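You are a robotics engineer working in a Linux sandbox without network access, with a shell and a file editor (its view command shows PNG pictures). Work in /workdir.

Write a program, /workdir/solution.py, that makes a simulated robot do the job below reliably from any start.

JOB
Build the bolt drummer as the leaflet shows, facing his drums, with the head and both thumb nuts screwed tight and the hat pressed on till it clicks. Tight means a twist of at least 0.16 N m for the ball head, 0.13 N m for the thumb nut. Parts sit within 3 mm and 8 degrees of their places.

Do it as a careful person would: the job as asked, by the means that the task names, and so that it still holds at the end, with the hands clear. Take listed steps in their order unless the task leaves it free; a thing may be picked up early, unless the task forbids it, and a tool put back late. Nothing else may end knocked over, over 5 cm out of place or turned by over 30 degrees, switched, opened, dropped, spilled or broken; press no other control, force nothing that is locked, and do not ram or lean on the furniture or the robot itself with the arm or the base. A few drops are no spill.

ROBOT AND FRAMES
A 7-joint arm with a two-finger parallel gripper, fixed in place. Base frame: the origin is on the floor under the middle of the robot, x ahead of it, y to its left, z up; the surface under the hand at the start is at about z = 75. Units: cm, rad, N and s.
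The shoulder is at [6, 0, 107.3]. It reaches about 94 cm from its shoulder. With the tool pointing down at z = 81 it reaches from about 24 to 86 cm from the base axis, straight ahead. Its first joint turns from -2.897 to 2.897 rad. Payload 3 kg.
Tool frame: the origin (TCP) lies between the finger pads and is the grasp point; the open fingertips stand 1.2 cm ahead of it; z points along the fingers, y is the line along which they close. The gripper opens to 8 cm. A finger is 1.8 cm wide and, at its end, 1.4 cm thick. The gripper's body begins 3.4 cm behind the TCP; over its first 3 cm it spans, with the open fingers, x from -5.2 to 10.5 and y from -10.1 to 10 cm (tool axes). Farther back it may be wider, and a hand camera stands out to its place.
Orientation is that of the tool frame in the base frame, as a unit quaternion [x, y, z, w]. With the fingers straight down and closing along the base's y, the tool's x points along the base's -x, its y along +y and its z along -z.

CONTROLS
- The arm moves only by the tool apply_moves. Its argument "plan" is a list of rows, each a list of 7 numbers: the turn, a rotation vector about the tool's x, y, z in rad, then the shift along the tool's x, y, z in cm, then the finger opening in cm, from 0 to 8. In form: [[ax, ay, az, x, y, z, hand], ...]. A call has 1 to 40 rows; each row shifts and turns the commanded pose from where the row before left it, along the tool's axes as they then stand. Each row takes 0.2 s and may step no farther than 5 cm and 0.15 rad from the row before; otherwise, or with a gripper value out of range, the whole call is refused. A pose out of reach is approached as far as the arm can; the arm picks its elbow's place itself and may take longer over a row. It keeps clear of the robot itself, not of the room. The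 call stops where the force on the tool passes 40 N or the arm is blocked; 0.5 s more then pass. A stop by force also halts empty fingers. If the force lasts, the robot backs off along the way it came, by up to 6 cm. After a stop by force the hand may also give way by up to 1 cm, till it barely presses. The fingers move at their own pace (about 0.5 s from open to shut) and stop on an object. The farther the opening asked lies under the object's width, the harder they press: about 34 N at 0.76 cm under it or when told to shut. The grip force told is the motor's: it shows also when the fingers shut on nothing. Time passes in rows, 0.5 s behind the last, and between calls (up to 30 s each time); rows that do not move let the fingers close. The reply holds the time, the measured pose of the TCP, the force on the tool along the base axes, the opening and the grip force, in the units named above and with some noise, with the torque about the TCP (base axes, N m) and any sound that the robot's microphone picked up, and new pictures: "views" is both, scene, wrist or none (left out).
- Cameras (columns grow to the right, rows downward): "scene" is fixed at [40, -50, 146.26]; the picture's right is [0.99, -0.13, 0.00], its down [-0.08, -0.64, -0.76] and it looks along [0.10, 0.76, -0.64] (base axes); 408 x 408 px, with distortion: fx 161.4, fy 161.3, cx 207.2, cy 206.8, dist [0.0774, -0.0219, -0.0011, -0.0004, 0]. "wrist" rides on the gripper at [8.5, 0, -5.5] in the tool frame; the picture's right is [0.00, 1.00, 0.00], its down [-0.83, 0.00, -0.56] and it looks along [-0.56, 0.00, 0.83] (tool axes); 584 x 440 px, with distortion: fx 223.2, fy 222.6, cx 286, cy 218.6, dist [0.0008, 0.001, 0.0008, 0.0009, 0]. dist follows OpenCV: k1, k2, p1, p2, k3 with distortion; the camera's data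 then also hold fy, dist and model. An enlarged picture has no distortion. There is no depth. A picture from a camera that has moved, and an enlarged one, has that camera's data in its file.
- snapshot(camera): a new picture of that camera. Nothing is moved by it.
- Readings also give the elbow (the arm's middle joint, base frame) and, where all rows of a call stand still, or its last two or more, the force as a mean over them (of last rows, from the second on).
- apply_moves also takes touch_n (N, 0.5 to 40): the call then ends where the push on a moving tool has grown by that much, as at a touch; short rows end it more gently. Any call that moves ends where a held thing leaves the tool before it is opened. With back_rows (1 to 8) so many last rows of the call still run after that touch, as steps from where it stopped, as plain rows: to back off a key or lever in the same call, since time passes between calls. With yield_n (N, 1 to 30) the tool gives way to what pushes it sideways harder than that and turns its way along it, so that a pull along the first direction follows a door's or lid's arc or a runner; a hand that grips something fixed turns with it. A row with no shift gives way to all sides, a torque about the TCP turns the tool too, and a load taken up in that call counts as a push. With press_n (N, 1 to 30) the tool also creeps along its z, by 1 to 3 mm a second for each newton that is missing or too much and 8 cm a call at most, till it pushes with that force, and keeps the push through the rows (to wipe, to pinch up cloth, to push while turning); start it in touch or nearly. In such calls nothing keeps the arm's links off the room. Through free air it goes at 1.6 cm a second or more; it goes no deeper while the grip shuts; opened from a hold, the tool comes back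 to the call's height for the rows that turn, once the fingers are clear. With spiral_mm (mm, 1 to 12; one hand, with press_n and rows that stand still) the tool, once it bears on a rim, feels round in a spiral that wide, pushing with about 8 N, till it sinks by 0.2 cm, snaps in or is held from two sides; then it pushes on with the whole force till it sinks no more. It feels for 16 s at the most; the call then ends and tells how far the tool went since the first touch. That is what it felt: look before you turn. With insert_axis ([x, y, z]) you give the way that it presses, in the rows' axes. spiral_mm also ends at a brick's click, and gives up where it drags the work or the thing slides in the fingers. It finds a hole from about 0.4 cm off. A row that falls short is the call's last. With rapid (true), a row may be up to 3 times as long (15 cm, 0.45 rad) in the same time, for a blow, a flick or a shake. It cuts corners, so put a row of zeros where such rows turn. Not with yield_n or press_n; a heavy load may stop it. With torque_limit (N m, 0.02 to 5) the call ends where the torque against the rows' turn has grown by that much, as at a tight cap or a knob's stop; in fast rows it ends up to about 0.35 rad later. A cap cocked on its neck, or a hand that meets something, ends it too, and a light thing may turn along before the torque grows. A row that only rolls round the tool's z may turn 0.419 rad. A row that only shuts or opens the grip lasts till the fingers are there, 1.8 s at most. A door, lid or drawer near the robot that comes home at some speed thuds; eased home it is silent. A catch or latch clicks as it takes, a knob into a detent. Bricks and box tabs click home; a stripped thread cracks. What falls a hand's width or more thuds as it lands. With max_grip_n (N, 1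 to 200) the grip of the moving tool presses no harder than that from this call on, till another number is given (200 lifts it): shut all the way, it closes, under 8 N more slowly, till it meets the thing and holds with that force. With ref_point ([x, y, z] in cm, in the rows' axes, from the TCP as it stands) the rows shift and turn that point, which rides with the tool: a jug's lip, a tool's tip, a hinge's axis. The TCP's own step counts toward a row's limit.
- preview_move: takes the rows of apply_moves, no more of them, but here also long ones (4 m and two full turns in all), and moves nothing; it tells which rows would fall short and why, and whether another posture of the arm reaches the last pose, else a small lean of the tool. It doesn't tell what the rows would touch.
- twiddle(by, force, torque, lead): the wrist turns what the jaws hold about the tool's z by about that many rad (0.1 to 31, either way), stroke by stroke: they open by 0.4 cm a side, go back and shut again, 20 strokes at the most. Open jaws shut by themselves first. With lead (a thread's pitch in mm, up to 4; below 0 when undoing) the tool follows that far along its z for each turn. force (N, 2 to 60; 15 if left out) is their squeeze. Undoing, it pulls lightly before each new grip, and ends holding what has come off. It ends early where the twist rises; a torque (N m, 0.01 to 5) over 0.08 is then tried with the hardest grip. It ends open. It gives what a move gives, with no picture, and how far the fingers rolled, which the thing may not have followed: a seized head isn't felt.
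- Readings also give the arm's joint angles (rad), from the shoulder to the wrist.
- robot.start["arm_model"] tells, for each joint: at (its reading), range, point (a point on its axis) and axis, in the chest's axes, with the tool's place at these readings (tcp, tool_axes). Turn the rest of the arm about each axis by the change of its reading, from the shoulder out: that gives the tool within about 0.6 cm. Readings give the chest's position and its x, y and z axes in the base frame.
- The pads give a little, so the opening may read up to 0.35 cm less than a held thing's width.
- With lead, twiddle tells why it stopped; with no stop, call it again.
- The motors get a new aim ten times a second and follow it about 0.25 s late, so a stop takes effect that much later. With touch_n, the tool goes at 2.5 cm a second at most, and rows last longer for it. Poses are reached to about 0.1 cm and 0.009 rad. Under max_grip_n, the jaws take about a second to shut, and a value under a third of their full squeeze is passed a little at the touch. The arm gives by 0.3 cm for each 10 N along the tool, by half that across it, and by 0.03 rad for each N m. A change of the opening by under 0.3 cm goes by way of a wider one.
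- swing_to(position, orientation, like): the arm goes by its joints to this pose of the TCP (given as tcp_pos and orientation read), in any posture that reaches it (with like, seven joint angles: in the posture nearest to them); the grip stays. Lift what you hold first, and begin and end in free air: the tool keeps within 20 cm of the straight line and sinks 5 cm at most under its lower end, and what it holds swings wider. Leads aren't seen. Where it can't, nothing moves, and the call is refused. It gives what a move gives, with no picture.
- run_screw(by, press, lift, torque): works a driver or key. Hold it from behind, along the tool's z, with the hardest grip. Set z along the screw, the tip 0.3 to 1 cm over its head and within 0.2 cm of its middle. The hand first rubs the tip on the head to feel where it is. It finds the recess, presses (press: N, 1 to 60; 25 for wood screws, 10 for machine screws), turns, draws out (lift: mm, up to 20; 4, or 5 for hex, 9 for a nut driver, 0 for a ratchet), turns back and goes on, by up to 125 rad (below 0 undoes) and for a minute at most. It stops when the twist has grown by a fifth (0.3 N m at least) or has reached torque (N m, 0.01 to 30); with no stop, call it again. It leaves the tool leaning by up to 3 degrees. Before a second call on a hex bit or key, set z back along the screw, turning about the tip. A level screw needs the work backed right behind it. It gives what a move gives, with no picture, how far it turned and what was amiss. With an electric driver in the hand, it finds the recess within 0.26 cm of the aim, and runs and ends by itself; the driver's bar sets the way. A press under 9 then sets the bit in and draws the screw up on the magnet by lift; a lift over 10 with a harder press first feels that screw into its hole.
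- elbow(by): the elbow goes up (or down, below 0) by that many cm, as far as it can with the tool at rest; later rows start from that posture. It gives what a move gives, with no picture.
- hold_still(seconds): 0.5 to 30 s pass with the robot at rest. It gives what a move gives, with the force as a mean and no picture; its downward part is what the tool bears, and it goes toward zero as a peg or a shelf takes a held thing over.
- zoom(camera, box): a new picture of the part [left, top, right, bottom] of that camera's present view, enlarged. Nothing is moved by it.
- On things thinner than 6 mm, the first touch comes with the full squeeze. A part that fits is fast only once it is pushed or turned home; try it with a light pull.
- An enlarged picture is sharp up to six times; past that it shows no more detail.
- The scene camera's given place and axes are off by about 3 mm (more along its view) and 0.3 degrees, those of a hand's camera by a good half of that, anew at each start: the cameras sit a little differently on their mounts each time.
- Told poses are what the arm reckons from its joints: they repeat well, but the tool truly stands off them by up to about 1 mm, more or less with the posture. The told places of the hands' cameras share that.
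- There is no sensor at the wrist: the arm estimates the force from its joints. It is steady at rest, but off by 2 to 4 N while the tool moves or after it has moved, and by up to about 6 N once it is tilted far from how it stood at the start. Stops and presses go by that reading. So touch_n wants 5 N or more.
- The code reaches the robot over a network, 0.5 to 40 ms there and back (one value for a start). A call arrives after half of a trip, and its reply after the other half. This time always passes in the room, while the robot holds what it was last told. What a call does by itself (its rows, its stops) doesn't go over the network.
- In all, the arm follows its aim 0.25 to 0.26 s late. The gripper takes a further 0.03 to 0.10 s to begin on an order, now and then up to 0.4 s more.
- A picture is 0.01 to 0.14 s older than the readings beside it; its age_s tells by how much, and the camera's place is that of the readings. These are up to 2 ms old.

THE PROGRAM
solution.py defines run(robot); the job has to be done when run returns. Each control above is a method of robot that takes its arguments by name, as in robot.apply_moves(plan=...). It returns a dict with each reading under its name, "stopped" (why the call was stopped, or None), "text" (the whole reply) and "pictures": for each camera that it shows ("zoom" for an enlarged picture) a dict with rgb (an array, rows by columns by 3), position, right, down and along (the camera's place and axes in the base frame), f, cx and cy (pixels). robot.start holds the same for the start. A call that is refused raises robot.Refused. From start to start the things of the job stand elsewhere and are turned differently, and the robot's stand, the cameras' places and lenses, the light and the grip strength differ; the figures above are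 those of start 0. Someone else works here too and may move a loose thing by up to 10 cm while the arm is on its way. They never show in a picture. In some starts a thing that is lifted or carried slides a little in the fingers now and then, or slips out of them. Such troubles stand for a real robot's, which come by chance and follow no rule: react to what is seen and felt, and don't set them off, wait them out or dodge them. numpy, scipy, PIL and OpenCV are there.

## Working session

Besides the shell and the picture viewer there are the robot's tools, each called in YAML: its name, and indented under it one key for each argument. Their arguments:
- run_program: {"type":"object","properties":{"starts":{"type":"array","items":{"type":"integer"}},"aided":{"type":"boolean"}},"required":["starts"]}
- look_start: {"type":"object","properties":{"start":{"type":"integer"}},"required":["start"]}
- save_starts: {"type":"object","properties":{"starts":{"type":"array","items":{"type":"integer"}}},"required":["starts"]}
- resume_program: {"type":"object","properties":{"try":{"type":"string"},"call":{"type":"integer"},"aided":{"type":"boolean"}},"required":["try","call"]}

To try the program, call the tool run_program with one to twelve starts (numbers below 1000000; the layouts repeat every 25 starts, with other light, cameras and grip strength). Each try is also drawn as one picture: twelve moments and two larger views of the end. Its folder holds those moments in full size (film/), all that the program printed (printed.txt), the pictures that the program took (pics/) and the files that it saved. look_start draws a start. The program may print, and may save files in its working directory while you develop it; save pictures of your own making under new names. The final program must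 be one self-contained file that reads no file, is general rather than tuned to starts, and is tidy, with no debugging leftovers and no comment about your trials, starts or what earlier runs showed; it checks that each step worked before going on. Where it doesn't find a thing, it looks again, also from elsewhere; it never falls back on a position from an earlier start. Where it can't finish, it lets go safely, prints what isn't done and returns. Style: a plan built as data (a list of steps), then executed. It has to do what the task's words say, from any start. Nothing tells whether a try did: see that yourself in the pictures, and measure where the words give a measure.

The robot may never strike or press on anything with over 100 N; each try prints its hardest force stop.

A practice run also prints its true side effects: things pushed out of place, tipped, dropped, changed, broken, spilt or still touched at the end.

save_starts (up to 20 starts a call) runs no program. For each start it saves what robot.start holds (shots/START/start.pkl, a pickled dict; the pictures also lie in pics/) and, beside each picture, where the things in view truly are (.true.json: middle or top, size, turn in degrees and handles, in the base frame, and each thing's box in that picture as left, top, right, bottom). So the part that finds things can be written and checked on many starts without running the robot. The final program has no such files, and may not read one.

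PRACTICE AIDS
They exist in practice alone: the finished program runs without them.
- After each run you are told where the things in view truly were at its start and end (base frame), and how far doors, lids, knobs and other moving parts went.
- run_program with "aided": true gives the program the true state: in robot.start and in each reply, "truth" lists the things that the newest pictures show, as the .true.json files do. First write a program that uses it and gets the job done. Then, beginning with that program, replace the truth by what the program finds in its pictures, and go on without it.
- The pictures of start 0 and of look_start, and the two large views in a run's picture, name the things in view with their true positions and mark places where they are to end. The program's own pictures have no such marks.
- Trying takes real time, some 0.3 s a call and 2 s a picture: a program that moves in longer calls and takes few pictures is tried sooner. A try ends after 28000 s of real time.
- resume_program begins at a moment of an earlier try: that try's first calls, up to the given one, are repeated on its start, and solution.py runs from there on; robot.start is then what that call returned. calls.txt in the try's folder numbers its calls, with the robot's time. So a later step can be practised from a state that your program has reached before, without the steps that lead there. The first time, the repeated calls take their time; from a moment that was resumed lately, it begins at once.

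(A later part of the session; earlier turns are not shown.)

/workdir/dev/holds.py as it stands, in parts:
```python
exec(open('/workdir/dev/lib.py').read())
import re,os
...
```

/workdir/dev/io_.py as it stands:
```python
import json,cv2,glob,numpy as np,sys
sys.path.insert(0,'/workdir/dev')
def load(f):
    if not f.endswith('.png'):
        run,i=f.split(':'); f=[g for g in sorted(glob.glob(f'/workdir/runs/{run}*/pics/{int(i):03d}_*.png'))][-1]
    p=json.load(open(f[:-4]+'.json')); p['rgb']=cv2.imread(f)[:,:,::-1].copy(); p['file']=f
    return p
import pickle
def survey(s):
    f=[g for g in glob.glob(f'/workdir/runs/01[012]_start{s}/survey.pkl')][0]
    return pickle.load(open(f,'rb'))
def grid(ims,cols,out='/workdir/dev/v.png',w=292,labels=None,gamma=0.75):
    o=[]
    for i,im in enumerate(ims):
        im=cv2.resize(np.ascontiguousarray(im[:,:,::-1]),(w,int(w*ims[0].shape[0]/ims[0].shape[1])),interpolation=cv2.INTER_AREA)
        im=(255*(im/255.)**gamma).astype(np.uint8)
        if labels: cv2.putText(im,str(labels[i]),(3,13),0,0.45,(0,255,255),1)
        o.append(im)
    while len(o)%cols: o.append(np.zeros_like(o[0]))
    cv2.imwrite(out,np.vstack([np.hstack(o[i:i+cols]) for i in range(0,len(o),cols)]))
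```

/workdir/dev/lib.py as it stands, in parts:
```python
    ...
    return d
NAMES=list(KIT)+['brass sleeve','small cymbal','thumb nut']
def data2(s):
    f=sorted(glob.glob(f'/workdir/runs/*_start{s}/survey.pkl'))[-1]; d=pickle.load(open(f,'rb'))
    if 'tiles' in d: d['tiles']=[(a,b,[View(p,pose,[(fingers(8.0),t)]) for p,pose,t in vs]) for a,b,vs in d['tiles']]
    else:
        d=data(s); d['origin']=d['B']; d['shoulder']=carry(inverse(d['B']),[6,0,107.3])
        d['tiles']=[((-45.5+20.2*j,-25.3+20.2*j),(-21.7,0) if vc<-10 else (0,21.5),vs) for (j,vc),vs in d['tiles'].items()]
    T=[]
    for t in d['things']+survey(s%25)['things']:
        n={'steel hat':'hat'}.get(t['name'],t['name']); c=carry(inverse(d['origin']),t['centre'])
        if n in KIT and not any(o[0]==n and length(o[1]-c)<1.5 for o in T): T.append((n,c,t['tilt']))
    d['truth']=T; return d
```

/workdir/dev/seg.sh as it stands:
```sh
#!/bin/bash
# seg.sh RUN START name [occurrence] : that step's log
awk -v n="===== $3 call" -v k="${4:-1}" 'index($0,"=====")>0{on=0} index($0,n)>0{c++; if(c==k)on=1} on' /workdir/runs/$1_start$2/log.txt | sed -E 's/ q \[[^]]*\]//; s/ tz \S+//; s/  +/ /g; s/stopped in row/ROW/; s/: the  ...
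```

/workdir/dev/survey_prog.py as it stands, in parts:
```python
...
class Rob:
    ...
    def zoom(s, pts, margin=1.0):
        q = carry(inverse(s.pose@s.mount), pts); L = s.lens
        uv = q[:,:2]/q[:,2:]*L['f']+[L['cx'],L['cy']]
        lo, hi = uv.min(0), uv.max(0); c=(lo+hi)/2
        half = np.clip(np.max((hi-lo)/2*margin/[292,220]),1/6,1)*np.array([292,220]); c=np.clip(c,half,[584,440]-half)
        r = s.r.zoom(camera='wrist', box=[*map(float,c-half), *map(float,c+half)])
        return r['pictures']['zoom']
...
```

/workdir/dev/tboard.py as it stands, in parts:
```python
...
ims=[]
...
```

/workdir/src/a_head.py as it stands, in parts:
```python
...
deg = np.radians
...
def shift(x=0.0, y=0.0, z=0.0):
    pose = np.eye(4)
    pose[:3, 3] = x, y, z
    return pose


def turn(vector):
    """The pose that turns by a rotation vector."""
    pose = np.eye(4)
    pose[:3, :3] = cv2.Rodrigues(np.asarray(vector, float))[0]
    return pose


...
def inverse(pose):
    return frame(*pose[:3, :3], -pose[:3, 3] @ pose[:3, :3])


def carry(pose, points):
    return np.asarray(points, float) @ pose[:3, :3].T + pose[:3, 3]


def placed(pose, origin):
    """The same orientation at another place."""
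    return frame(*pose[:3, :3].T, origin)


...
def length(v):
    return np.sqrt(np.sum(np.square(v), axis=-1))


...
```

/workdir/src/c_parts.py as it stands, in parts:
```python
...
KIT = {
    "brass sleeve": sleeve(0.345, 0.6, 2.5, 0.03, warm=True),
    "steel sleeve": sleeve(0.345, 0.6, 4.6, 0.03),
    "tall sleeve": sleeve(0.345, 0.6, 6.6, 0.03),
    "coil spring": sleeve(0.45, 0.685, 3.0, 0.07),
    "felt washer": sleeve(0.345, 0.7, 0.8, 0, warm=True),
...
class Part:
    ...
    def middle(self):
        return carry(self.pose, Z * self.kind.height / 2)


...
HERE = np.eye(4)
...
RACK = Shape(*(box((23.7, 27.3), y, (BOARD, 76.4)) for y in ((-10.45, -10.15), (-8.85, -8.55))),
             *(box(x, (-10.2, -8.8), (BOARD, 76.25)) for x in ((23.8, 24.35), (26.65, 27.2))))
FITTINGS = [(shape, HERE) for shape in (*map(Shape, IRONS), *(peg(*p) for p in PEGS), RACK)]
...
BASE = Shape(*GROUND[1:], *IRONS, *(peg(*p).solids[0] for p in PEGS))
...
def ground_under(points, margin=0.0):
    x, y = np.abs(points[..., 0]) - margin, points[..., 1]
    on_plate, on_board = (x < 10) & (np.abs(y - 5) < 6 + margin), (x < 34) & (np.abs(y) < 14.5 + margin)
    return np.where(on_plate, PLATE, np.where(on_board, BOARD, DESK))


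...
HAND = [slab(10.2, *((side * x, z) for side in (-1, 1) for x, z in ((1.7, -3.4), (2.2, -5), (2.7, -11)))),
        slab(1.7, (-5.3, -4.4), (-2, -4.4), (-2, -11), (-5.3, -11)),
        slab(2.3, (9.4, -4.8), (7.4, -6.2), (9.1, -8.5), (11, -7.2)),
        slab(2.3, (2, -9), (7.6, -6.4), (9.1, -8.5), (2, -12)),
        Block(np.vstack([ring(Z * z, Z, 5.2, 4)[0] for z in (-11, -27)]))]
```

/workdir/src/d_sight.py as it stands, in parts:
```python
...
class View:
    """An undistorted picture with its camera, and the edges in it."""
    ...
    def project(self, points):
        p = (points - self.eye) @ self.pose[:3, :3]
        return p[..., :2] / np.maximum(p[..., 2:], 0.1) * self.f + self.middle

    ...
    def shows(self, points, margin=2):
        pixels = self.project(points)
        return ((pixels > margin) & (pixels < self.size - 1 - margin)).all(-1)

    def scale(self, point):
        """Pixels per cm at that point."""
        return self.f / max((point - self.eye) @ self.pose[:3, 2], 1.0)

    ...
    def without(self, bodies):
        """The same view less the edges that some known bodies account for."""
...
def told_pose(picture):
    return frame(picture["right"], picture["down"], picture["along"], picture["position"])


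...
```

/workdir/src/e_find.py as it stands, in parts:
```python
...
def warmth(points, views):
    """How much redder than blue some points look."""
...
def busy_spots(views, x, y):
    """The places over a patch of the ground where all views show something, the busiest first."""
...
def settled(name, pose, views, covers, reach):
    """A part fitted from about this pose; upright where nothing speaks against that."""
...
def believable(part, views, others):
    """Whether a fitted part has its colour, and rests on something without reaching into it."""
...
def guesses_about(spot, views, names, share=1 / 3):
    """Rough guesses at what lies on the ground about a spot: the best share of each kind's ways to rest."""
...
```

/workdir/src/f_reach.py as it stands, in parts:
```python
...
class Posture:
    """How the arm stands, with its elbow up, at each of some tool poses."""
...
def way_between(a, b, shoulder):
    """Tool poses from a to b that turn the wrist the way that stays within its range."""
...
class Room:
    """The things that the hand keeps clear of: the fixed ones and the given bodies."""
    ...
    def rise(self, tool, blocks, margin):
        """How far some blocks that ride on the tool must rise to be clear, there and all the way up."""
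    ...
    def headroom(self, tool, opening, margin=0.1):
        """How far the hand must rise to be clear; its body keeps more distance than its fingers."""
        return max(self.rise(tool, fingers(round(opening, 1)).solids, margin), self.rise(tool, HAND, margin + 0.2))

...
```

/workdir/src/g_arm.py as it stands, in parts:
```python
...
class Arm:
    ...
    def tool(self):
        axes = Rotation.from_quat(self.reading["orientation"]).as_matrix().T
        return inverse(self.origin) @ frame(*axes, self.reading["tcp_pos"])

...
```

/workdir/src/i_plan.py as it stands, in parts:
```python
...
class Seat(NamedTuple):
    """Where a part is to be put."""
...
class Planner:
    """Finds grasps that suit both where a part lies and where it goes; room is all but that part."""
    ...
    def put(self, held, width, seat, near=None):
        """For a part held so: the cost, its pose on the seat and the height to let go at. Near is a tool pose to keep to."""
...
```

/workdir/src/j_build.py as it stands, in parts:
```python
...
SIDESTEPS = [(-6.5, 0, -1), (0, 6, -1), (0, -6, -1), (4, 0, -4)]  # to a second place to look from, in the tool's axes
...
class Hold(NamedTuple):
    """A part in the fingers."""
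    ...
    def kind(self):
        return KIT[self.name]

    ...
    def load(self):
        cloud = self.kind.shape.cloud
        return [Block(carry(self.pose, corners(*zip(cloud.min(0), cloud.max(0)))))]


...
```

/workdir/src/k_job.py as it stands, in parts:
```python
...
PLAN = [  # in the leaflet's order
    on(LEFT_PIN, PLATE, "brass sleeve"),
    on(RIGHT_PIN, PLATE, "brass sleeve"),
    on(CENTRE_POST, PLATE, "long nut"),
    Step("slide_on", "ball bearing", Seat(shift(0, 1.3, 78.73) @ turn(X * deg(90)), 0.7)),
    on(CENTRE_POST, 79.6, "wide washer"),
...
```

```bash
cd /workdir; export OMP_NUM_THREADS=1 OPENBLAS_NUM_THREADS=1; cat > dev/t1.py <<'E'
exec(open('/workdir/dev/lib.py').read())
st=pickle.load(open('runs/030_start5/state18.pkl','rb'))
k=pickle.load(open('runs/030_start5/look0656.pkl','rb'))
built=[Part(n,p) for n,p in k['built']]; 
for p in built: print(p.name,p.pose[:3,3].round(2))
room=Room([p.body for p in built]); sh=st['shoulder']; print(sh)
a=placed(k['tool'],(25.19,-0.64,78.69))
held=inverse(placed(k['tool'],(25.18,-0.6,77.27)))@shift(25.18,-0.56,75.69)
hold=Hold('thumb nut',held,1.78)
seat=PLAN[18].seat; seat=Seat(shift(z=.62)@seat.pose,seat.lead-.62)
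pl=Planner(KIT['thumb nut'],room,sh)
c,pose,h=pl.put(held,1.78,seat._replace(slack=.3)); tool=pose@inverse(held); print(c,tool.round(2))
near=shift(z=seat.lead+1.6)@tool
fars=[shift(z=3)@near@shift(*s) for s in SIDESTEPS]
fars=[shift(z=max(room.headroom(f,8,1.2),room.rise(f,hold.load,1.5),0))@f for f in fars]
goal=fars[np.argmin(np.minimum(Posture(np.array(fars),sh).strain,9)+(0,.8,.8,1.5))]; print(goal[:3,3])
poses=way_between(a,goal,sh)
for p in poses: print(p[:3,3].round(1),round(np.degrees(np.arctan2(p[1,0],p[0,0]))),round(p[2,3]+room.headroom(p,1.7,1.2),1),round(p[2,3]+room.rise(p,hold.load,1.5),1),[round(p[2,3]+room.rise(p,[b],1.4),1) for b in HAND])
E
python3 dev/t1.py
```

```text
brass sleeve [-4.19  3.01 76.62]
brass sleeve [ 4.3   3.07 76.59]
long nut [ 0.    8.81 76.58]
ball bearing [-0.04  0.06 78.75]
wide washer [-0.    8.85 79.79]
six-sided drum [ 4.26  3.02 79.2 ]
copper drum [-4.19  3.02 79.2 ]
leg nut [ 0.01  8.8  79.9 ]
tall sleeve [ 8.22  6.6  76.61]
steel sleeve [-8.21  6.6  76.59]
coil spring [ 0.01  8.8  81.08]
small cymbal [-8.25  6.61 80.92]
arm nut [ 0.03  8.8  84.11]
large cymbal [ 8.21  6.57 82.9 ]
felt washer [-8.2   6.58 81.27]
ball head [ 0.01  8.8  85.2 ]
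small cymbal [-8.27  6.59 81.86]
hat [ 0.01  8.82 87.72]
[-25.78  -47.65  107.211]
0.002895786803021127 [[ 0.71  0.71 -0.   -8.24]
 [ 0.71 -0.71 -0.    6.63]
 [-0.   -0.   -1.   84.47]
 [ 0.    0.    0.    1.  ]]
[-12.827   2.027  90.653]
[25.2 -0.6 78.7] -180 80.8 81.5 [np.float64(73.6), np.float64(72.6), np.float64(72.2), np.float64(70.6), np.float64(66.0)]
[23.9 -0.5 79.1] -173 78.0 78.7 [np.float64(73.6), np.float64(72.6), np.float64(72.2), np.float64(70.6), np.float64(66.0)]
[22.6 -0.5 79.5] -165 78.0 78.7 [np.float64(73.6), np.float64(72.6), np.float64(72.2), np.float64(70.6), np.float64(66.0)]
[21.3 -0.4 79.9] -158 78.0 78.7 [np.float64(73.6), np.float64(72.6), np.float64(72.2), np.float64(70.6), np.float64(66.0)]
[19.9 -0.3 80.3] -150 78.0 78.7 [np.float64(73.6), np.float64(72.6), np.float64(72.2), np.float64(70.6), np.float64(66.0)]
[18.6 -0.2 80.8] -143 81.2 78.7 [np.float64(81.2), np.float64(72.6), np.float64(72.2), np.float64(70.6), np.float64(66.0)]
[17.3 -0.1 81.2] -135 82.5 78.7 [np.float64(82.5), np.float64(72.6), np.float64(72.2), np.float64(70.6), np.float64(66.0)]
[16.   0.  81.6] -127 82.5 78.7 [np.float64(82.5), np.float64(72.6), np.float64(72.2), np.float64(70.6), np.float64(67.0)]
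[14.7  0.1 82. ] -120 82.5 78.7 [np.float64(82.5), np.float64(72.6), np.float64(72.2), np.float64(70.6), np.float64(67.0)]
[13.4  0.2 82.4] -112 79.0 78.7 [np.float64(77.4), np.float64(72.6), np.float64(72.2), np.float64(70.6), np.float64(67.0)]
[12.1  0.3 82.8] -105 79.0 79.7 [np.float64(74.6), np.float64(73.6), np.float64(72.2), np.float64(70.6), np.float64(67.0)]
[10.8  0.4 83.2] -97 79.0 79.7 [np.float64(74.6), np.float64(73.6), np.float64(72.2), np.float64(70.6), np.float64(67.0)]
[ 9.5  0.5 83.6] -89 79.0 79.7 [np.float64(74.6), np.float64(73.6), np.float64(72.2), np.float64(70.6), np.float64(67.0)]
[ 8.1  0.6 84.1] -82 79.0 79.7 [np.float64(74.6), np.float64(73.6), np.float64(72.2), np.float64(70.6), np.float64(67.0)]
[ 6.8  0.6 84.5] -74 79.0 79.7 [np.float64(74.6), np.float64(73.6), np.float64(72.2), np.float64(70.6), np.float64(67.0)]
[ 5.5  0.7 84.9] -66 83.5 79.7 [np.float64(74.6), np.float64(73.6), np.float64(72.2), np.float64(70.6), np.float64(67.0)]
[ 4.2  0.8 85.3] -58 82.1 79.7 [np.float64(74.6), np.float64(73.6), np.float64(72.2), np.float64(70.6), np.float64(67.0)]
[ 2.9  0.9 85.7] -50 79.0 79.7 [np.float64(74.6), np.float64(73.6), np.float64(72.2), np.float64(70.6), np.float64(67.0)]
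[ 1.6  1.  86.1] -43 79.0 79.7 [np.float64(74.6), np.float64(73.6), np.float64(72.2), np.float64(71.1), np.float64(67.0)]
[ 0.3  1.1 86.5] -35 81.1 79.7 [np.float64(81.1), np.float64(73.6), np.float64(73.2), np.float64(71.6), np.float64(67.0)]
[-1.   1.2 86.9] -27 79.0 79.7 [np.float64(74.6), np.float64(73.6), np.float64(73.2), np.float64(71.6), np.float64(67.0)]
[-2.3  1.3 87.4] -19 79.0 79.7 [np.float64(74.6), np.float64(73.6), np.float64(73.2), np.float64(71.6), np.float64(67.0)]
[-3.7  1.4 87.8] -11 79.0 79.7 [np.float64(74.6), np.float64(73.6), np.float64(73.2), np.float64(71.6), np.float64(67.0)]
[-5.   1.5 88.2] -3 79.0 79.7 [np.float64(74.6), np.float64(73.6), np.float64(73.2), np.float64(71.6), np.float64(67.0)]
[-6.3  1.6 88.6] 5 79.0 79.7 [np.float64(74.6), np.float64(73.6), np.float64(73.2), np.float64(71.6), np.float64(67.0)]
[-7.6  1.7 89. ] 13 79.0 79.7 [np.float64(74.6), np.float64(73.6), np.float64(73.2), np.float64(71.6), np.float64(67.0)]
[-8.9  1.8 89.4] 21 79.0 79.7 [np.float64(74.6), np.float64(73.6), np.float64(73.2), np.float64(71.6), np.float64(67.0)]
[-10.2   1.8  89.8] 29 79.0 79.7 [np.float64(74.6), np.float64(73.6), np.float64(73.2), np.float64(71.6), np.float64(67.0)]
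[-11.5   1.9  90.2] 37 79.0 79.7 [np.float64(74.6), np.float64(72.6), np.float64(73.2), np.float64(71.6), np.float64(67.0)]
[-12.8   2.   90.7] 45 79.0 78.7 [np.float64(74.6), np.float64(72.6), np.float64(73.2), np.float64(71.6), np.float64(67.0)]
```

```bash
cd /workdir; W=200 dev/seg.sh 030 2 "arm nut" 1 | head -48; echo; W=200 dev/seg.sh 030 9 "arm nut" 1 | head -48
```

```text
 # ===== arm nut call 369 real 1252 clock 599.2
 # plan arm nut cost 4.9 w 0.39 lean 13 DETOUR [16.1 2.5 76.22] z[ 0.72 -0. 0.69] yaw -90.0 t 2.8
 # inspect arm nut [23.11 -0.06 76.23] z[-0.07 -0.72 0.69] yaw 174.6
370 apply 18 t 606.1 [26.29 -0.2 87.85] w 2.93 f [0. 1. 0.] 
371 zoom [arm nut [23.27 1.7 77.47] tilt 46 turn 175]
372 apply 7 t 608.1 [20.49 1.71 85.51] w 2.93 f [ 0. 0. -1.] 
373 apply 2 t 609.0 [20.64 1.7 83.33] w 2.93 f [-0. 1. 0.] 
374 zoom [arm nut [23.27 1.7 77.47] tilt 46 turn 175]
 # inspect sup 0.61 proof 20.1 d [0. 0. 0.] rot [-0. -0. 0.] at [23.02 -0.11 76.28] z[-0.06 -0.71 0.7 ] yaw 174.5
 # seen [23.02 -0.11 76.28] z[-0.06 -0.71 0.7 ] yaw 174.5 sup 0.55 proof 36.2
375 apply 5 t 612.1 [20.61 1.67 80.88] w 1.82 f [-1. 1. -0.] 
376 apply 2 t 613.0 [20.52 1.68 81.02] w 1.82 f [0. 0. 0.] 
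377 apply 2 t 613.9 [20.55 1.69 80.94] w 1.82 f [ 1. 1. -0.] 
378 apply 9 touch_n=7 t 616.2 [20.54 1.7 78.39] w 1.82 f [-1. 0. 0.] 
379 apply 2 max_grip_n=20 t 618.1 [20.54 1.69 78.35] w 0.29 f [-1. -0. 1.] 
380 apply 4 t 619.4 [20.54 1.7 79.9 ] w 0.29 f [ 0. 1. -1.] 
 # RECOVER Setback('it slipped from the fingers')
381 apply 3 t 620.5 [20.52 1.68 82.9 ] w 0.29 f [ 1. 1. -3.] 
 # survey (7.54400604700831, 33.54400604700831) [-11.3 14.7] ['arm nut']
382 apply 10 t 623.1 [ 20.92 -13.88 97.93] w 7.97 f [ 1. 0. -0.] heard: thud
383 zoom [arm nut [20.91 -7.13 75.97] tilt 150 turn 158]
384 apply 7 t 625.8 [ 7.16 -1.78 98.04] w 7.97 f [-1. 0. 0.] 
385 zoom [arm nut [20.91 -7.13 75.97] tilt 150 turn 158]
386 apply 10 t 631.1 [ 33.98 -13.71 98.1 ] w 7.97 f [ 0. -1. -0.] 
387 zoom [arm nut [20.91 -7.13 75.97] tilt 150 turn 158]
388 apply 7 t 633.8 [20.21 -1.75 97.94] w 7.97 f [-0. 1. 1.] 
389 zoom [arm nut [20.91 -7.13 75.97] tilt 150 turn 158]
 # hat [ 17.99 -11.07 75.53] z[ 0. -0. 1.] yaw -0.0 0.65 27.3
 # large cymbal [-27.06 -7.43 76.72] z[0. 0. 1.] yaw -0.0 0.62 26.4
 # small cymbal [-29.02 1.1 76.7 ] z[0. 0. 1.] yaw -0.0 0.63 21.1
 # thumb nut [-19.92 -17.24 75.04] z[-0. -0. 1.] yaw 0.0 0.58 15.4
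 # thumb nut [ 13.08 -17.74 75.05] z[-0. 0. 1.] yaw -0.1 0.55 13.8
 # felt washer [-7.51 -6.9 76.43] z[ 0.03 -0.08 1. ] yaw 0.1 0.71 10.7
 # ball head [-9.92 15.39 77.3 ] z[ 0.16 0.69 -0.7 ] yaw -99.9 0.25 1.0
 # arm nut [21.75 -5.26 76.95] z[ 0.19 0.45 -0.87] yaw 157.8 0.46 29.7
 # missing [] 21
 # plan arm nut None t 0.3
 # inspect arm nut [21.75 -5.26 76.95] z[ 0.19 0.45 -0.87] yaw 157.8
390 apply 5 t 637.6 [21.78 1.46 96.76] w 7.97 f [0. 2. 0.] 
391 apply 4 t 638.9 [21.85 1.48 88.53] w 7.97 f [ 1. 1. -0.] 
392 zoom [arm nut [20.91 -7.13 75.97] tilt 150 turn 158]
393 apply 4 t 640.3 [21.88 -5.09 86.84] w 7.97 f [ 0. 1. -0.] 
394 apply 2 t 641.2 [21.91 -4.99 84.51] w 7.97 f [0. 1. 1.] 
395 zoom [arm nut [20.91 -7.13 75.97] tilt 150 turn 158]
 # inspect sup 0.52 proof 16.5 d [-0. -0. -0.] rot [-0. 0. -0.] at [21.7 -5.22 77.01] z[ 0.18 0.46 -0.87] yaw 157.9
 # seen [21.7 -5.22 77.01] z[ 0.18 0.46 -0.87] yaw 157.8 sup 0.49 proof 30.9
 # plan arm nut None t 0.4
 # RECOVER Setback('there is no way to take it')

 # ===== arm nut call 371 real 1268 clock 602.9
 # plan arm nut cost 5.2 w 0.39 lean 15 DETOUR [16.16 2.7 76.22] z[ 0.63 -0.36 0.69] yaw -120.0 t 2.9
 # inspect arm nut [ 29.45 -17.09 75.78] z[ 0.33 -0.62 0.71] yaw -152.8
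372 apply 12 t 608.9 [ 25.15 -10.41 85.34] w 2.91 f [ 2. 1. -3.] 
373 zoom [arm nut [ 28.09 -15.44 76.93] tilt 46 turn -153]
374 apply 7 t 610.9 [ 26.44 -16.82 82.84] w 2.91 f [ 1. 0. -1.] 
375 zoom [arm nut [ 28.09 -15.44 76.93] tilt 46 turn -153]
 # inspect sup 0.50 proof 14.9 d [0. 0. 0.] rot [-0. 0. -0.] at [ 28.95 -17.19 75.73] z[ 0.33 -0.62 0.71] yaw -152.5
 # seen [ 28.95 -17.19 75.73] z[ 0.33 -0.62 0.71] yaw -152.5 sup 0.51 proof 33.0
376 apply 5 t 613.9 [ 25.93 -17.14 80.34] w 1.88 f [-0. 2. 0.] 
377 apply 2 t 614.8 [ 25.85 -17. 80.35] w 1.88 f [ 0. 0. -0.] 
378 apply 2 t 615.7 [ 25.86 -17. 80.35] w 1.88 f [-0. 0. -0.] 
379 apply 9 touch_n=7 t 618.0 [ 25.96 -17.11 77.81] w 1.88 f [ 1. 0. -1.] 
380 apply 2 max_grip_n=20 t 620.0 [ 25.95 -17.11 77.88] w 0.14 f [ 2. 1. -1.] 
381 apply 4 t 621.4 [ 25.93 -17.05 79.3 ] w 0.14 f [ 1. -0. -2.] 
 # RECOVER Setback('it slipped from the fingers')
382 apply 3 t 622.5 [ 25.96 -17.12 82.32] w 0.14 f [ 1. -0. -1.] 
 # survey (12.926479224498998, 38.926479224499) [-21.7 -4.05] ['arm nut']
383 apply 10 t 625.0 [ 26.32 -26.29 97.99] w 8.01 f [ 1. 1. -1.] 
384 zoom [arm nut [ 39.29 -14.21 75.43] tilt 150 turn -75]
385 apply 3 t 626.2 [ 26.36 -26.29 103.05] w 8.01 f [ 1. -2. -1.] 
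386 apply 9 t 628.6 [ 1.76 -13.88 103.96] w 8.01 f [-0. 0. 0.] 
387 swing 0 t 630.0 [ 1.72 -13.96 104.02] w 8.01 f [ 0. 0. -1.] 
388 apply 6 t 631.8 [ 12.47 -14.22 99.63] w 8.01 f [-1. -0. -0.] 
389 apply 2 t 632.7 [ 12.36 -14.33 98.01] w 8.01 f [ 1. -0. -2.] 
390 zoom [arm nut [ 39.29 -14.21 75.43] tilt 150 turn -75]
391 apply 10 t 635.5 [ 39.46 -26.27 98.03] w 8.01 f [ 0. 1. -0.] 
392 zoom [arm nut [ 39.29 -14.21 75.43] tilt 150 turn -75]
393 apply 7 t 637.6 [ 25.34 -14.33 98.07] w 8.01 f [-1. -1. -2.] 
394 zoom [arm nut [ 39.29 -14.21 75.43] tilt 150 turn -75]
 # large cymbal [-26.98 -7.62 76.65] z[0. 0. 1.] yaw -0.0 0.66 28.4
 # small cymbal [-29.01 0.89 76.67] z[0. 0. 1.] yaw -0.0 0.64 21.3
 # hat [ 9.62 -13.5 75.57] z[-0. -0. 1.] yaw 0.0 0.55 20.4
 # thumb nut [-24.43 -2.58 75.62] z[-0. 0. 1.] yaw -0.0 0.56 14.3
 # felt washer [-7.51 -7.07 76.41] z[ 0. -0. 1.] yaw 0.0 0.73 10.9
 # thumb nut [-15.62 -2.47 75.62] z[-0. 0. 1.] yaw 0.0 0.55 14.2
 # ball head [-15.03 7.25 75.55] z[-0. 0. 1.] yaw 0.0 0.49 11.8
 # arm nut [ 37.27 -14.88 76.38] z[-0.48 -0.13 -0.87] yaw -74.9 0.50 28.1
 # missing [] 22
 # plan arm nut None t 0.3
 # inspect arm nut [ 37.27 -14.88 76.38] z[-0.48 -0.13 -0.87] yaw -74.9
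395 apply 7 t 643.0 [37.18 -8.49 92.79] w 8.01 f [ 1. 3. -0.] 
396 apply 3 t 644.1 [36.98 -8.48 87.92] w 8.01 f [ 1. 0. -2.] 
397 zoom [arm nut [ 39.29 -14.21 75.43] tilt 150 turn -75]
398 apply 4 t 645.5 [ 36.95 -14.91 86.36] w 8.01 f [-0. -2. -2.] 
399 apply 2 t 646.4 [ 37.04 -15.02 83.84] w 8.01 f [0. 1. 0.] 
400 zoom [arm nut [ 39.29 -14.21 75.43] tilt 150 turn -75]
 # inspect sup 0.56 proof 16.7 d [0. 0. 0.] rot [-0. 0. -0.] at [ 37.22 -14.86 76.44] z[-0.49 -0.13 -0.86] yaw -74.9
```

```bash
cd /workdir; W=150 dev/seg.sh 030 8 "brass sleeve" 1 | grep -v "apply\|swing\|zoom$" | awk '!/^ # [a-z -]+ \[/ || /brass|inspect|seen/' | uniq -f2 | head -70; W=150 dev/seg.sh 030 8 "brass sleeve" 2 | grep -v "apply\|swing\|zoom" | awk '!/^ # [a-z -]+ \[/ || /brass|inspect|seen/' | head -70
```

```text
 # ===== brass sleeve call 16 real 78 clock 14.2
 # survey (-47, 35) (-21.7, 21.5) ['brass sleeve', 'brass sleeve', 'long nut', 'ball bearing', 'wide washer', 'six-sided drum', 'copper drum', 'leg nu
18 zoom [brass sleeve [-18.18 -16.45 75.51] tilt 90 turn -1] [brass sleeve [16.69 4.29 76.71] tilt 0 turn -180]
 # brass sleeve [16.79 4.27 75.58] z[-0. -0. 1.] yaw -0.0 0.78 19.2
 # missing ['brass sleeve'] 273
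 # plan brass sleeve cost 0.1 w 1.2 lean 7 direct t 0.1
 # inspect brass sleeve [16.79 4.27 75.58] z[-0. -0. 1.] yaw -0.0
67 zoom [brass sleeve [-18.18 -16.45 75.51] tilt 90 turn -1] [brass sleeve [16.69 4.29 76.71] tilt 0 turn -180]
 # inspect sup 0.71 proof 8.8 d [0. 0. 0.] rot [-0. 0. -0.] at [16.69 4.3 75.72] z[-0. 0. 1.] yaw -0.0
 # seen [16.69 4.3 75.72] z[-0. 0. 1.] yaw -0.0 sup 0.68 proof 14.3
 # picked w 1.13 force 20.9
 # seating lean 7 h 0 [-4.22 3.04 78.8 ]
81 zoom [brass sleeve [-18.18 -16.45 75.51] tilt 90 turn -1] [brass sleeve [-4.33 9.68 87.71] tilt 0 turn -135]
84 zoom [brass sleeve [-18.18 -16.45 75.51] tilt 90 turn -1] [brass sleeve [-4.24 3.1 82.91] tilt 0 turn -135]
 # measure_hold sup 0.78 proof 5.5 d [-0.06 -0. -0.04] rot [-0.3 0.1 -0.1] at [-4.23 3.03 81.83] z[-0. 0.01 1. ] yaw 44.8
 # measure_hold sup 0.58 proof 3.9 d [-0.06 -0.08 0.09] rot [ 0.6 -0.6 0.5] at [-4.23 3.15 81.65] z[-0. 0.06 1. ] yaw 45.2
 # measure_post sup 0.70 proof 19.7 d [-0.05 0.01 0.01] rot [ 0. -0. -0.] at [-0. 0.02 0.02] z[-0. -0. 1.] yaw -0.0
 # measure_post sup 0.70 proof 19.8 d [0.01 0.01 0.01] rot [ 0. -0. -0.] at [-0. 0.02 0.02] z[-0. -0. 1.] yaw -0.0
 # seating lean 7 h 0 [-4.16 3.04 78.84]
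92 zoom [brass sleeve [-18.13 -16.46 75.51] tilt 90 turn -1] [brass sleeve [-4.19 2.95 77.71] tilt 0 turn -134]
 # gauge sup 0.72 proof 7.1 d [0.05 0.02 0.03] rot [-0.3 0.1 0. ] at [-4.15 3.02 76.63] z[-0. 0. 1.] yaw 45.0
 # gauge sup 0.71 proof 7.1 d [ 0.05 0.02 -0.02] rot [-0.3 0.1 0. ] at [-4.15 3.01 76.63] z[-0. 0. 1.] yaw 45.0
 # GAUGE brass sleeve 0.03 [-0.3 -0.1 45. ]
 # ===== brass sleeve call 92 real 436 clock 157.9
 # survey (-47, 35) (-21.7, 21.5) ['brass sleeve']
 # brass sleeve [-26.57 -8.25 76.23] z[ 0.96 0.28 -0.07] yaw -164.0 0.22 -0.3
 # plan brass sleeve None t 22.9
 # inspect brass sleeve [-26.57 -8.25 76.23] z[ 0.96 0.28 -0.07] yaw -164.0
 # inspect sup 0.30 proof 0.5 d [ 0. -0. -0.] rot [0. 0. 0.] at [-25.62 -8.09 76.05] z[ 0.99 0.06 -0.1 ] yaw -165.8
 # RECOVER Setback('it is not where it was seen')
 # survey (-38.37848154047061, -12.37848154047061) [-20.9 5.1] ['brass sleeve']
 # missing ['brass sleeve'] 30
 # survey (-47, 35) (-21.7, 21.5) ['brass sleeve']
 # brass sleeve [-7.44 -7.17 76.28] z[ 0. -0. 1.] yaw 0.0 0.27 2.4
 # plan brass sleeve cost 0.4 w 1.2 lean 15 direct t 0.0
 # inspect brass sleeve [-7.44 -7.17 76.28] z[ 0. -0. 1.] yaw 0.0
 # inspect sup 0.49 proof 1.1 d [-0. 0. 0.] rot [ 0. 0. -0.] at [-7.51 -6.9 75.86] z[ 0.05 -0.11 0.99] yaw 0.1
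 # RECOVER Setback('that is a felt washer')
 # survey (-20.531556409486722, 5.468443590513279) [-20.02 5.98] ['brass sleeve']
 # missing ['brass sleeve'] 30
 # survey (-47, 35) (-21.7, 21.5) ['brass sleeve']
 # missing ['brass sleeve'] 91
 # survey (-47, 35) (-21.7, 21.5) ['brass sleeve']
 # missing ['brass sleeve'] 91
 # survey (-60, 45) (-21.7, 23) ['brass sleeve']
 # brass sleeve [27.41 1.4 77.75] z[0. 0. 1.] yaw 0.0 0.26 1.5
 # plan brass sleeve cost 0.1 w 1.2 lean 8 direct t 0.1
 # inspect brass sleeve [27.41 1.4 77.75] z[0. 0. 1.] yaw 0.0
 # inspect sup 0.56 proof 10.7 d [0. 0. 0.] rot [-0. 0. -0.] at [27.54 1.55 77.66] z[ 0.01 -0.01 1. ] yaw 0.6
 # RECOVER Setback('that is a arm nut')
 # survey (14.501059165720854, 40.501059165720854) [-11.45 14.55] ['brass sleeve']
 # missing ['brass sleeve'] 30
 # survey (-47, 35) (-21.7, 21.5) ['brass sleeve']
 # missing ['brass sleeve'] 100
 # survey (-47, 35) (-21.7, 21.5) ['brass sleeve']
 # missing ['brass sleeve'] 90
 # survey (-60, 45) (-21.7, 23) ['brass sleeve']
 # brass sleeve [-60.47 7.01 74.95] z[0. 0. 1.] yaw -0.0 0.32 3.4
 # plan brass sleeve cost 0.4 w 1.2 lean 15 direct t 0.0
 # inspect brass sleeve [-60.47 7.01 74.95] z[0. 0. 1.] yaw -0.0
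 # inspect sup 0.12 proof -1.7 d [ 0. -0. -0.] rot [0. 0. 0.] at [-60.73 7.22 74.83] z[ 0.06 -0.05 1. ] yaw 0.0
 # RECOVER Setback('it is not where it was seen')
 # survey (-73.46537975413605, -47.46537975413606) [-5.99 20.01] ['brass sleeve']
 # brass sleeve [-68.48 18.86 75.61] z[ 0.43 0.9 -0.05] yaw -117.6 0.23 1.3
 # plan brass sleeve None t 0.7
 # inspect brass sleeve [-68.48 18.86 75.61] z[ 0.43 0.9 -0.05] yaw -117.6
 # inspect sup 0.00 proof 0.0 d [ 0. -0. -0.] rot [0. 0. 0.] at [-68.8 19.15 75.51] z[0.73 0.69 0.02] yaw 34.5
 # RECOVER Setback('it is not where it was seen')
 # survey (-80.9382427341862, -54.938242734186204) [ 6.99 24. ] ['brass sleeve']
 # brass sleeve [-75.56 17.05 75.5 ] z[-0.59 0.8 0.03] yaw 132.6 0.23 1.6
 # plan brass sleeve None t 0.7
 # inspect brass sleeve [-75.56 17.05 75.5 ] z[-0.59 0.8 0.03] yaw 132.6
 # inspect sup 0.00 proof 0.0 d [ 0. -0. 0.] rot [0. 0. 0.] at [-74.79 17.17 75.48] z[-0.61 0.8 -0. ] yaw -87.6
 # RECOVER Setback('it is not where it was seen')
 # survey (-89.30336591084736, -63.30336591084736) [ 5.05 24. ] ['brass sleeve']
 # brass sleeve [-74.62 14.16 75.56] z[1. 0.08 0.06] yaw 2.3 0.27 2.5
 # plan brass sleeve None t 0.6
 # inspect brass sleeve [-74.62 14.16 75.56] z[1. 0.08 0.06] yaw 2.3
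 # inspect sup 0.01 proof -0.7 d [-0. -0. 0.] rot [-0. 0. 0.] at [-75.87 13.84 75.49] z[ 1. -0.05 0.06] yaw 2.3
 # RECOVER Setback('it is not where it was seen')
 # RECOVER None
```

```bash
cd /workdir; grep -n "^1[6-9] \|^2[0-9] " runs/030_start8/log.txt | cut -c1-120; ls runs/030_start8/pics | head -20; cat dev/io_.py; cat dev/tfind.py; sed -n 60,100p dev/lib.py
```

```text
16:16 zoom
19:17 apply 13 t 26.9 [-46.69 -17.06 101.51] w 8.0 q [ 1.2  0.   0.5  2.2 -0.   0.9  1. ] f [-1.  1.  0.] tz 0.05 
20:18 zoom [brass sleeve [-18.18 -16.45  75.51] tilt 90 turn -1] [brass sleeve [16.69  4.29 76.71] tilt 0 turn -180]
21:19 apply 7 t 28.9 [-26.77 -17.02 101.46] w 8.0 q [ 1.2 -0.4  0.2  2.6  0.1  0.9  0.6] f [-0.  1. -1.] tz 0.2 
22:20 zoom [brass sleeve [-18.18 -16.45  75.51] tilt 90 turn -1] [brass sleeve [16.69  4.29 76.71] tilt 0 turn -180]
23:21 apply 4 t 31.3 [-28.74 -10.38 101.45] w 8.0 q [ 1.1 -0.2  0.3  2.4  0.1  0.9  0.6] f [-0. -0. -1.] tz 0.03 
24:22 zoom [brass sleeve [-18.18 -16.45  75.51] tilt 90 turn -1] [brass sleeve [16.69  4.29 76.71] tilt 0 turn -180]
25:23 apply 7 t 33.3 [ -8.91 -10.53 101.54] w 8.0 q [ 1.  -0.4 -0.   2.7 -0.   0.9  0.2] f [-2.  1.  1.] tz 0.19 
26:24 zoom [brass sleeve [-18.18 -16.45  75.51] tilt 90 turn -1] [brass sleeve [16.69  4.29 76.71] tilt 0 turn -180]
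27:25 apply 4 t 40.0 [ -4.31 -10.16 101.49] w 8.0 q [ 0.9 -0.4 -0.1  2.7 -0.   0.9  0.1] f [-1.  0. -2.] tz -0.02 
28:26 zoom [brass sleeve [-18.18 -16.45  75.51] tilt 90 turn -1] [brass sleeve [16.69  4.29 76.71] tilt 0 turn -180]
29:27 apply 7 t 41.9 [ 15.65 -10.07 101.4 ] w 8.0 q [ 0.7 -0.3 -0.4  2.6 -0.2  0.9 -0.3] f [-0.  1.  0.] tz 0.01 
30:28 zoom [brass sleeve [-18.18 -16.45  75.51] tilt 90 turn -1] [brass sleeve [16.69  4.29 76.71] tilt 0 turn -180]
31:29 apply 4 t 47.1 [ 15.97 -15.4  101.58] w 8.0 q [ 0.7 -0.5 -0.4  2.7 -0.2  0.9 -0.3] f [0. 1. 0.] tz 0.1 
000_scene.json
000_scene.png
000_wrist.json
000_wrist.png
001_wrist.json
001_wrist.png
007_zoom.json
007_zoom.png
008_zoom.json
008_zoom.png
011_zoom.json
011_zoom.png
012_zoom.json
012_zoom.png
014_zoom.json
014_zoom.png
016_zoom.json
016_zoom.png
017_zoom.json
017_zoom.png
import json,cv2,glob,numpy as np,sys
sys.path.insert(0,'/workdir/dev')
def load(f):
    if not f.endswith('.png'):
        run,i=f.split(':'); f=[g for g in sorted(glob.glob(f'/workdir/runs/{run}*/pics/{int(i):03d}_*.png'))][-1]
    p=json.load(open(f[:-4]+'.json')); p['rgb']=cv2.imread(f)[:,:,::-1].copy(); p['file']=f
    return p
import pickle
def survey(s):
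    f=[g for g in glob.glob(f'/workdir/runs/01[012]_start{s}/survey.pkl')][0]
    return pickle.load(open(f,'rb'))
def grid(ims,cols,out='/workdir/dev/v.png',w=292,labels=None,gamma=0.75):
    o=[]
    for i,im in enumerate(ims):
        im=cv2.resize(np.ascontiguousarray(im[:,:,::-1]),(w,int(w*ims[0].shape[0]/ims[0].shape[1])),interpolation=cv2.INTER_AREA)
        im=(255*(im/255.)**gamma).astype(np.uint8)
        if labels: cv2.putText(im,str(labels[i]),(3,13),0,0.45,(0,255,255),1)
        o.append(im)
    while len(o)%cols: o.append(np.zeros_like(o[0]))
    cv2.imwrite(out,np.vstack([np.hstack(o[i:i+cols]) for i in range(0,len(o),cols)]))
exec(open('/workdir/dev/lib.py').read())
import time
for s in map(int,sys.argv[1:]):
    d=data2(s); t0=time.time(); cands=[]; sure=[]; n=[0]
    g0=guesses_about
    def guesses_about(*a): n[0]+=1; return g0(*a)
    for a,b,vs in d['tiles']:
        f=recognise(vs,a,b,sorted(set(NAMES)),[p.body for p in sure]); cands+=f
        sure=[p for p in picked_out(cands,NAMES) if p.certain]
    guesses_about=g0
    parts=picked_out(cands,NAMES); T=d['truth']; used=set(); line=[]
    print('== start',s,'time',round(time.time()-t0,1),'spots',n[0],'parts',len(parts),'truth',len(T))
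    for p in parts:
        c=carry(p.pose,p.kind.shape.centre); m=[i for i,t in enumerate(T) if t[0]==p.name and length(t[1]-c)<.7]; used|=set(m)
        tilt=np.degrees(np.arccos(np.clip(abs(p.pose[2,2]) if p.kind.flips else p.pose[2,2],-1,1)))
        rival=max([q for q in cands if q.name!=p.name and length(q.middle-p.middle)<1.5],key=lambda q:q.worth,default=None)
        tt=T[m[0]][2] if m else 0; tt=min(tt,180-tt) if p.kind.flips else tt
        if not m or not p.certain or (abs(tilt-tt)>3 and p.name!='ball bearing') or (rival and rival.worth>.6*p.worth):
            print('ok ' if m else 'BAD',f'{p.name:15s}',c.round(1),f'tilt {tilt:.0f}/{tt} sup {p.support:.2f} proof {p.proof:.1f}',rival and (rival.name,round(rival.worth/p.worth,2)))
    for i,t in enumerate(T):
        if i not in used: print('MISS',t[0],t[1].round(1),t[2])
    pickle.dump([(p.name,p.pose) for p in parts],open(f'/workdir/dev/parts{s}.pkl','wb'))
    items,c=make(p)
    for v,C in zip(base,cams(c)): v.pose=C
    return p,base
def six(p,n): return pose6(np.array([p.get(n+k,0) for k in ('a','b','c','x','y','z')]))
def sixp(n,r,t): return {n+k:0.0 for k in 'abcxyz'},{n+k:v for k,v in zip('abcxyz',[*np.broadcast_to(r,3),*np.broadcast_to(t,3)])}
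def V(p,corr=np.eye(4),B=np.eye(4)): return View(p,inverse(B)@told_pose(p)@corr)
def level(B): 
    L=turn(Z*np.arctan2(B[1,0],B[0,0])); L[:3,3]=carry(B,[0,5,77])-carry(L,[0,5,77]); return L
def data(s):
    d=survey(s); d['corr'],B=pickle.load(open('/workdir/dev/prep.pkl','rb'))[s]; d['B']=level(B)
    d['views']=[V(p,d['corr'],d['B']) for j,vc,p in d['survey']]; d['tiles']={}
    for (j,vc,p),v in zip(d['survey'],d['views']): d['tiles'].setdefault((j,vc),[]).append(v)
    return d
NAMES=list(KIT)+['brass sleeve','small cymbal','thumb nut']
def data2(s):
    f=sorted(glob.glob(f'/workdir/runs/*_start{s}/survey.pkl'))[-1]; d=pickle.load(open(f,'rb'))
    if 'tiles' in d: d['tiles']=[(a,b,[View(p,pose,[(fingers(8.0),t)]) for p,pose,t in vs]) for a,b,vs in d['tiles']]
    else:
        d=data(s); d['origin']=d['B']; d['shoulder']=carry(inverse(d['B']),[6,0,107.3])
        d['tiles']=[((-45.5+20.2*j,-25.3+20.2*j),(-21.7,0) if vc<-10 else (0,21.5),vs) for (j,vc),vs in d['tiles'].items()]
    T=[]
    for t in d['things']+survey(s%25)['things']:
        n={'steel hat':'hat'}.get(t['name'],t['name']); c=carry(inverse(d['origin']),t['centre'])
        if n in KIT and not any(o[0]==n and length(o[1]-c)<1.5 for o in T): T.append((n,c,t['tilt']))
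    d['truth']=T; return d
```

```bash
cd /workdir; export OMP_NUM_THREADS=1 OPENBLAS_NUM_THREADS=1; cat > dev/t2.py <<'E'
exec(open('/workdir/dev/lib.py').read())
st=pickle.load(open('runs/030_start8/state00.pkl','rb'))
c=np.array([-18.18,-16.45,75.55]); ims=[]; labs=[]; VS=[]
for f in sorted(glob.glob('runs/030_start8/pics/*zoom.png')):
    p=load(f); v=View(p,inverse(st['origin'])@told_pose(p)@st['corr'])
    if v.shows(c[None],20).all() and (c-v.eye)@v.pose[:3,2]>0:
        u=v.project(c); h=v.scale(c)*4
        ims.append(cv2.getRectSubPix(v.rgb,(int(2*h),int(2*h)),tuple(map(float,u)))); labs.append(f[-12:-9]); VS.append(v)
print(labs)
grid(ims[:10],5,labels=labs,w=200)
vs=[VS[labs.index(l)] for l in labs[:10]]
pickle.dump([(v.picture,v.pose) for v in vs],open('dev/b8.pkl','wb'))
E
python3 dev/t2.py
```

```text
['007', '011', '026', '029', '119', '179', '182', '197', '199', '253', '275', '277', '326', '328', '376', '378', '380', '466', '468', '518', '568', '570', '573']
```

View /workdir/dev/v.png

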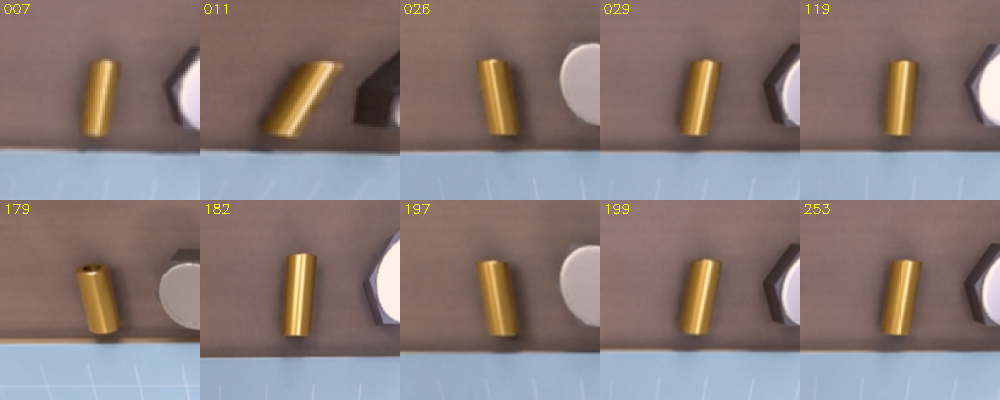

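```bash
cd /workdir; export OMP_NUM_THREADS=1 OPENBLAS_NUM_THREADS=1; cat > dev/t3.py <<'E'
exec(open('/workdir/dev/lib.py').read())
V_=[View(p,pose) for p,pose in pickle.load(open('dev/b8.pkl','rb'))]
c=np.array([-18.18,-16.45,75.55])
for pair in ((2,3),(5,6),(7,8)):
    views=[V_[i].without([(BASE,HERE),(RACK,HERE)]) for i in pair]
    sp=busy_spots(views,(-26.5,-6),(-21.7,-7.3)); print([s.round(1) for s in sp if length(s-c)<3])
    for s in [s for s in sp if length(s-c)<2][:1]:
        gs=guesses_about(s,views,['brass sleeve'],1)
        for n,p,w in gs:
            part=settled(n,p,views,FITTINGS,.4); cl=carry(part.pose,part.kind.shape.cloud)
            print('  ',round(w,1),carry(p,Z*1.25).round(2),p[:3,2].round(2),'->',part.middle.round(2),part.pose[:3,2].round(2),round(part.support,2),round(part.proof,1),believable(part,views,FITTINGS),round((cl[:,2]-ground_under(cl)).min(),2),round(warmth((cl+part.middle/4)/1.25,views),2))
    P=shift(*c)@turn(X*deg(90))@shift(z=-1.25); part=settled('brass sleeve',P,views,FITTINGS,.4); print('true',part.middle.round(2),part.pose[:3,2].round(2),part.support,part.proof)
E
python3 dev/t3.py
```

```text
[array([-18.2, -17.2,  75.6])]
   6.5 [-18.69 -16.53  75.6 ] [0.26 0.97 0.  ] -> [-18.67 -16.5   75.68] [0.22 0.97 0.04] 0.28 2.1 True 0.05 0.4
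   0.2 [-18.   -17.45  76.25] [0. 0. 1.] -> [-18.01 -17.26  76.38] [ 0.03 -0.02  1.  ] 0.23 1.4 True 0.11 0.52
true [-18.17 -16.55  75.65] [-0.01 -1.   -0.02] 0.5103663651009671 9.057020821205157
[array([-18.2, -17.7,  75.6]), array([-18.2, -15.4,  75.6])]
   7.2 [-18.25 -16.37  75.6 ] [0.26 0.97 0.  ] -> [-18.14 -16.53  75.59] [ 0.03  1.   -0.01] 0.59 12.5 True -0.03 0.56
   -0.5 [-18.25 -17.45  76.25] [0. 0. 1.] -> [-18.26 -17.49  76.18] [-0.02 -0.14  0.99] 0.11 -2.8 False -0.14 0.45
true [-18.14 -16.53  75.59] [-0.03 -1.    0.01] 0.6067454037032988 13.048326637794737
[array([-18.2, -17.2,  75.6])]
   6.6 [-18.47 -16.53  75.6 ] [0.26 0.97 0.  ] -> [-18.35 -16.5   75.6 ] [0.28 0.96 0.02] 0.31 2.6 True -0.02 0.54
   0.0 [-18.25 -17.45  76.25] [0. 0. 1.] -> [-18.28 -17.24  76.19] [ 0.03 -0.02  1.  ] 0.2 0.7 False -0.08 0.52
true [-18.17 -16.54  75.66] [-0.01 -1.   -0.  ] 0.4822783832598447 8.524590212632742
```

```bash
cd /workdir; W=110 dev/seg.sh 030 8 "brass sleeve" 1 | grep "^ # [a-z -]* \[" | head -21;  W=110 dev/seg.sh 030 8 "brass sleeve" 2 | grep "^ # [a-z -]* \[" | grep -- "-1[789]\.[0-9]* *-1[567]\." | sort | uniq -c; ls runs/030_start8/ | grep -v look
```

```text
 # arm nut [27.5 1.55 77.66] z[-0. -0. 1.] yaw -0.0 0.62 44.1
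 # hat [ 5.94 -17.89 75.09] z[-0. 0. 1.] yaw -0.0 0.72 30.7
 # large cymbal [-26.99 -7.58 76.67] z[0. 0. 1.] yaw 0.0 0.68 29.6
 # tall sleeve [-21.54 2.45 75.68] z[-0. -0. 1.] yaw 0.0 0.83 23.9
 # six-sided drum [-22.27 -16.96 74.99] z[ 0. -0. 1.] yaw 28.8 0.66 25.2
 # small cymbal [27.47 10.04 76.76] z[ 0. -0. 1.] yaw -0.0 0.68 23.9
 # copper drum [ 20.21 -17.88 75.01] z[-0. -0. 1.] yaw 0.0 0.74 20.3
 # brass sleeve [16.79 4.27 75.58] z[-0. -0. 1.] yaw -0.0 0.78 19.2
 # small cymbal [-29.04 0.89 76.76] z[0. 0. 1.] yaw 0.0 0.64 21.4
 # leg nut [-21.24 16.04 75.71] z[-0.58 0.31 0.75] yaw 72.5 0.46 29.7
 # wide washer [14.98 10.03 76.88] z[-0. 0. 1.] yaw -0.0 0.70 18.4
 # ball bearing [ -1.54 -12.74 77.51] z[-0.75 0.66 0.06] yaw 138.0 0.56 20.8
 # coil spring [24.81 5.27 75.61] z[ 0. -0. 1.] yaw -0.0 0.67 16.4
 # felt washer [-7.55 -6.99 76.43] z[ 0.04 -0.07 1. ] yaw 0.1 0.77 11.9
 # steel sleeve [20.52 -3.45 75.65] z[-0. -0. 1.] yaw -0.0 0.57 15.2
 # thumb nut [ 2.99 -3.69 75.61] z[-0. -0. 1.] yaw 0.0 0.56 14.8
 # thumb nut [-32.32 -5.11 75.69] z[0. 0. 1.] yaw 0.0 0.53 13.0
 # ball head [-30.39 18.93 74.98] z[-0. 0. 1.] yaw 0.0 0.49 10.7
 # long nut [-18.77 -17.78 75.72] z[0.16 0.99 0.06] yaw 128.0 0.24 2.9
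 # missing ['brass sleeve'] 273
 # inspect brass sleeve [16.79 4.27 75.58] z[-0. -0. 1.] yaw -0.0
     14  # long nut [-18.77 -17.78 75.72] z[0.16 0.99 0.06] yaw 128.0 0.24 2.9
calls.txt
film
film.png
log.txt
pics
printed.txt
solution.py
state00.pkl
state01.pkl
```

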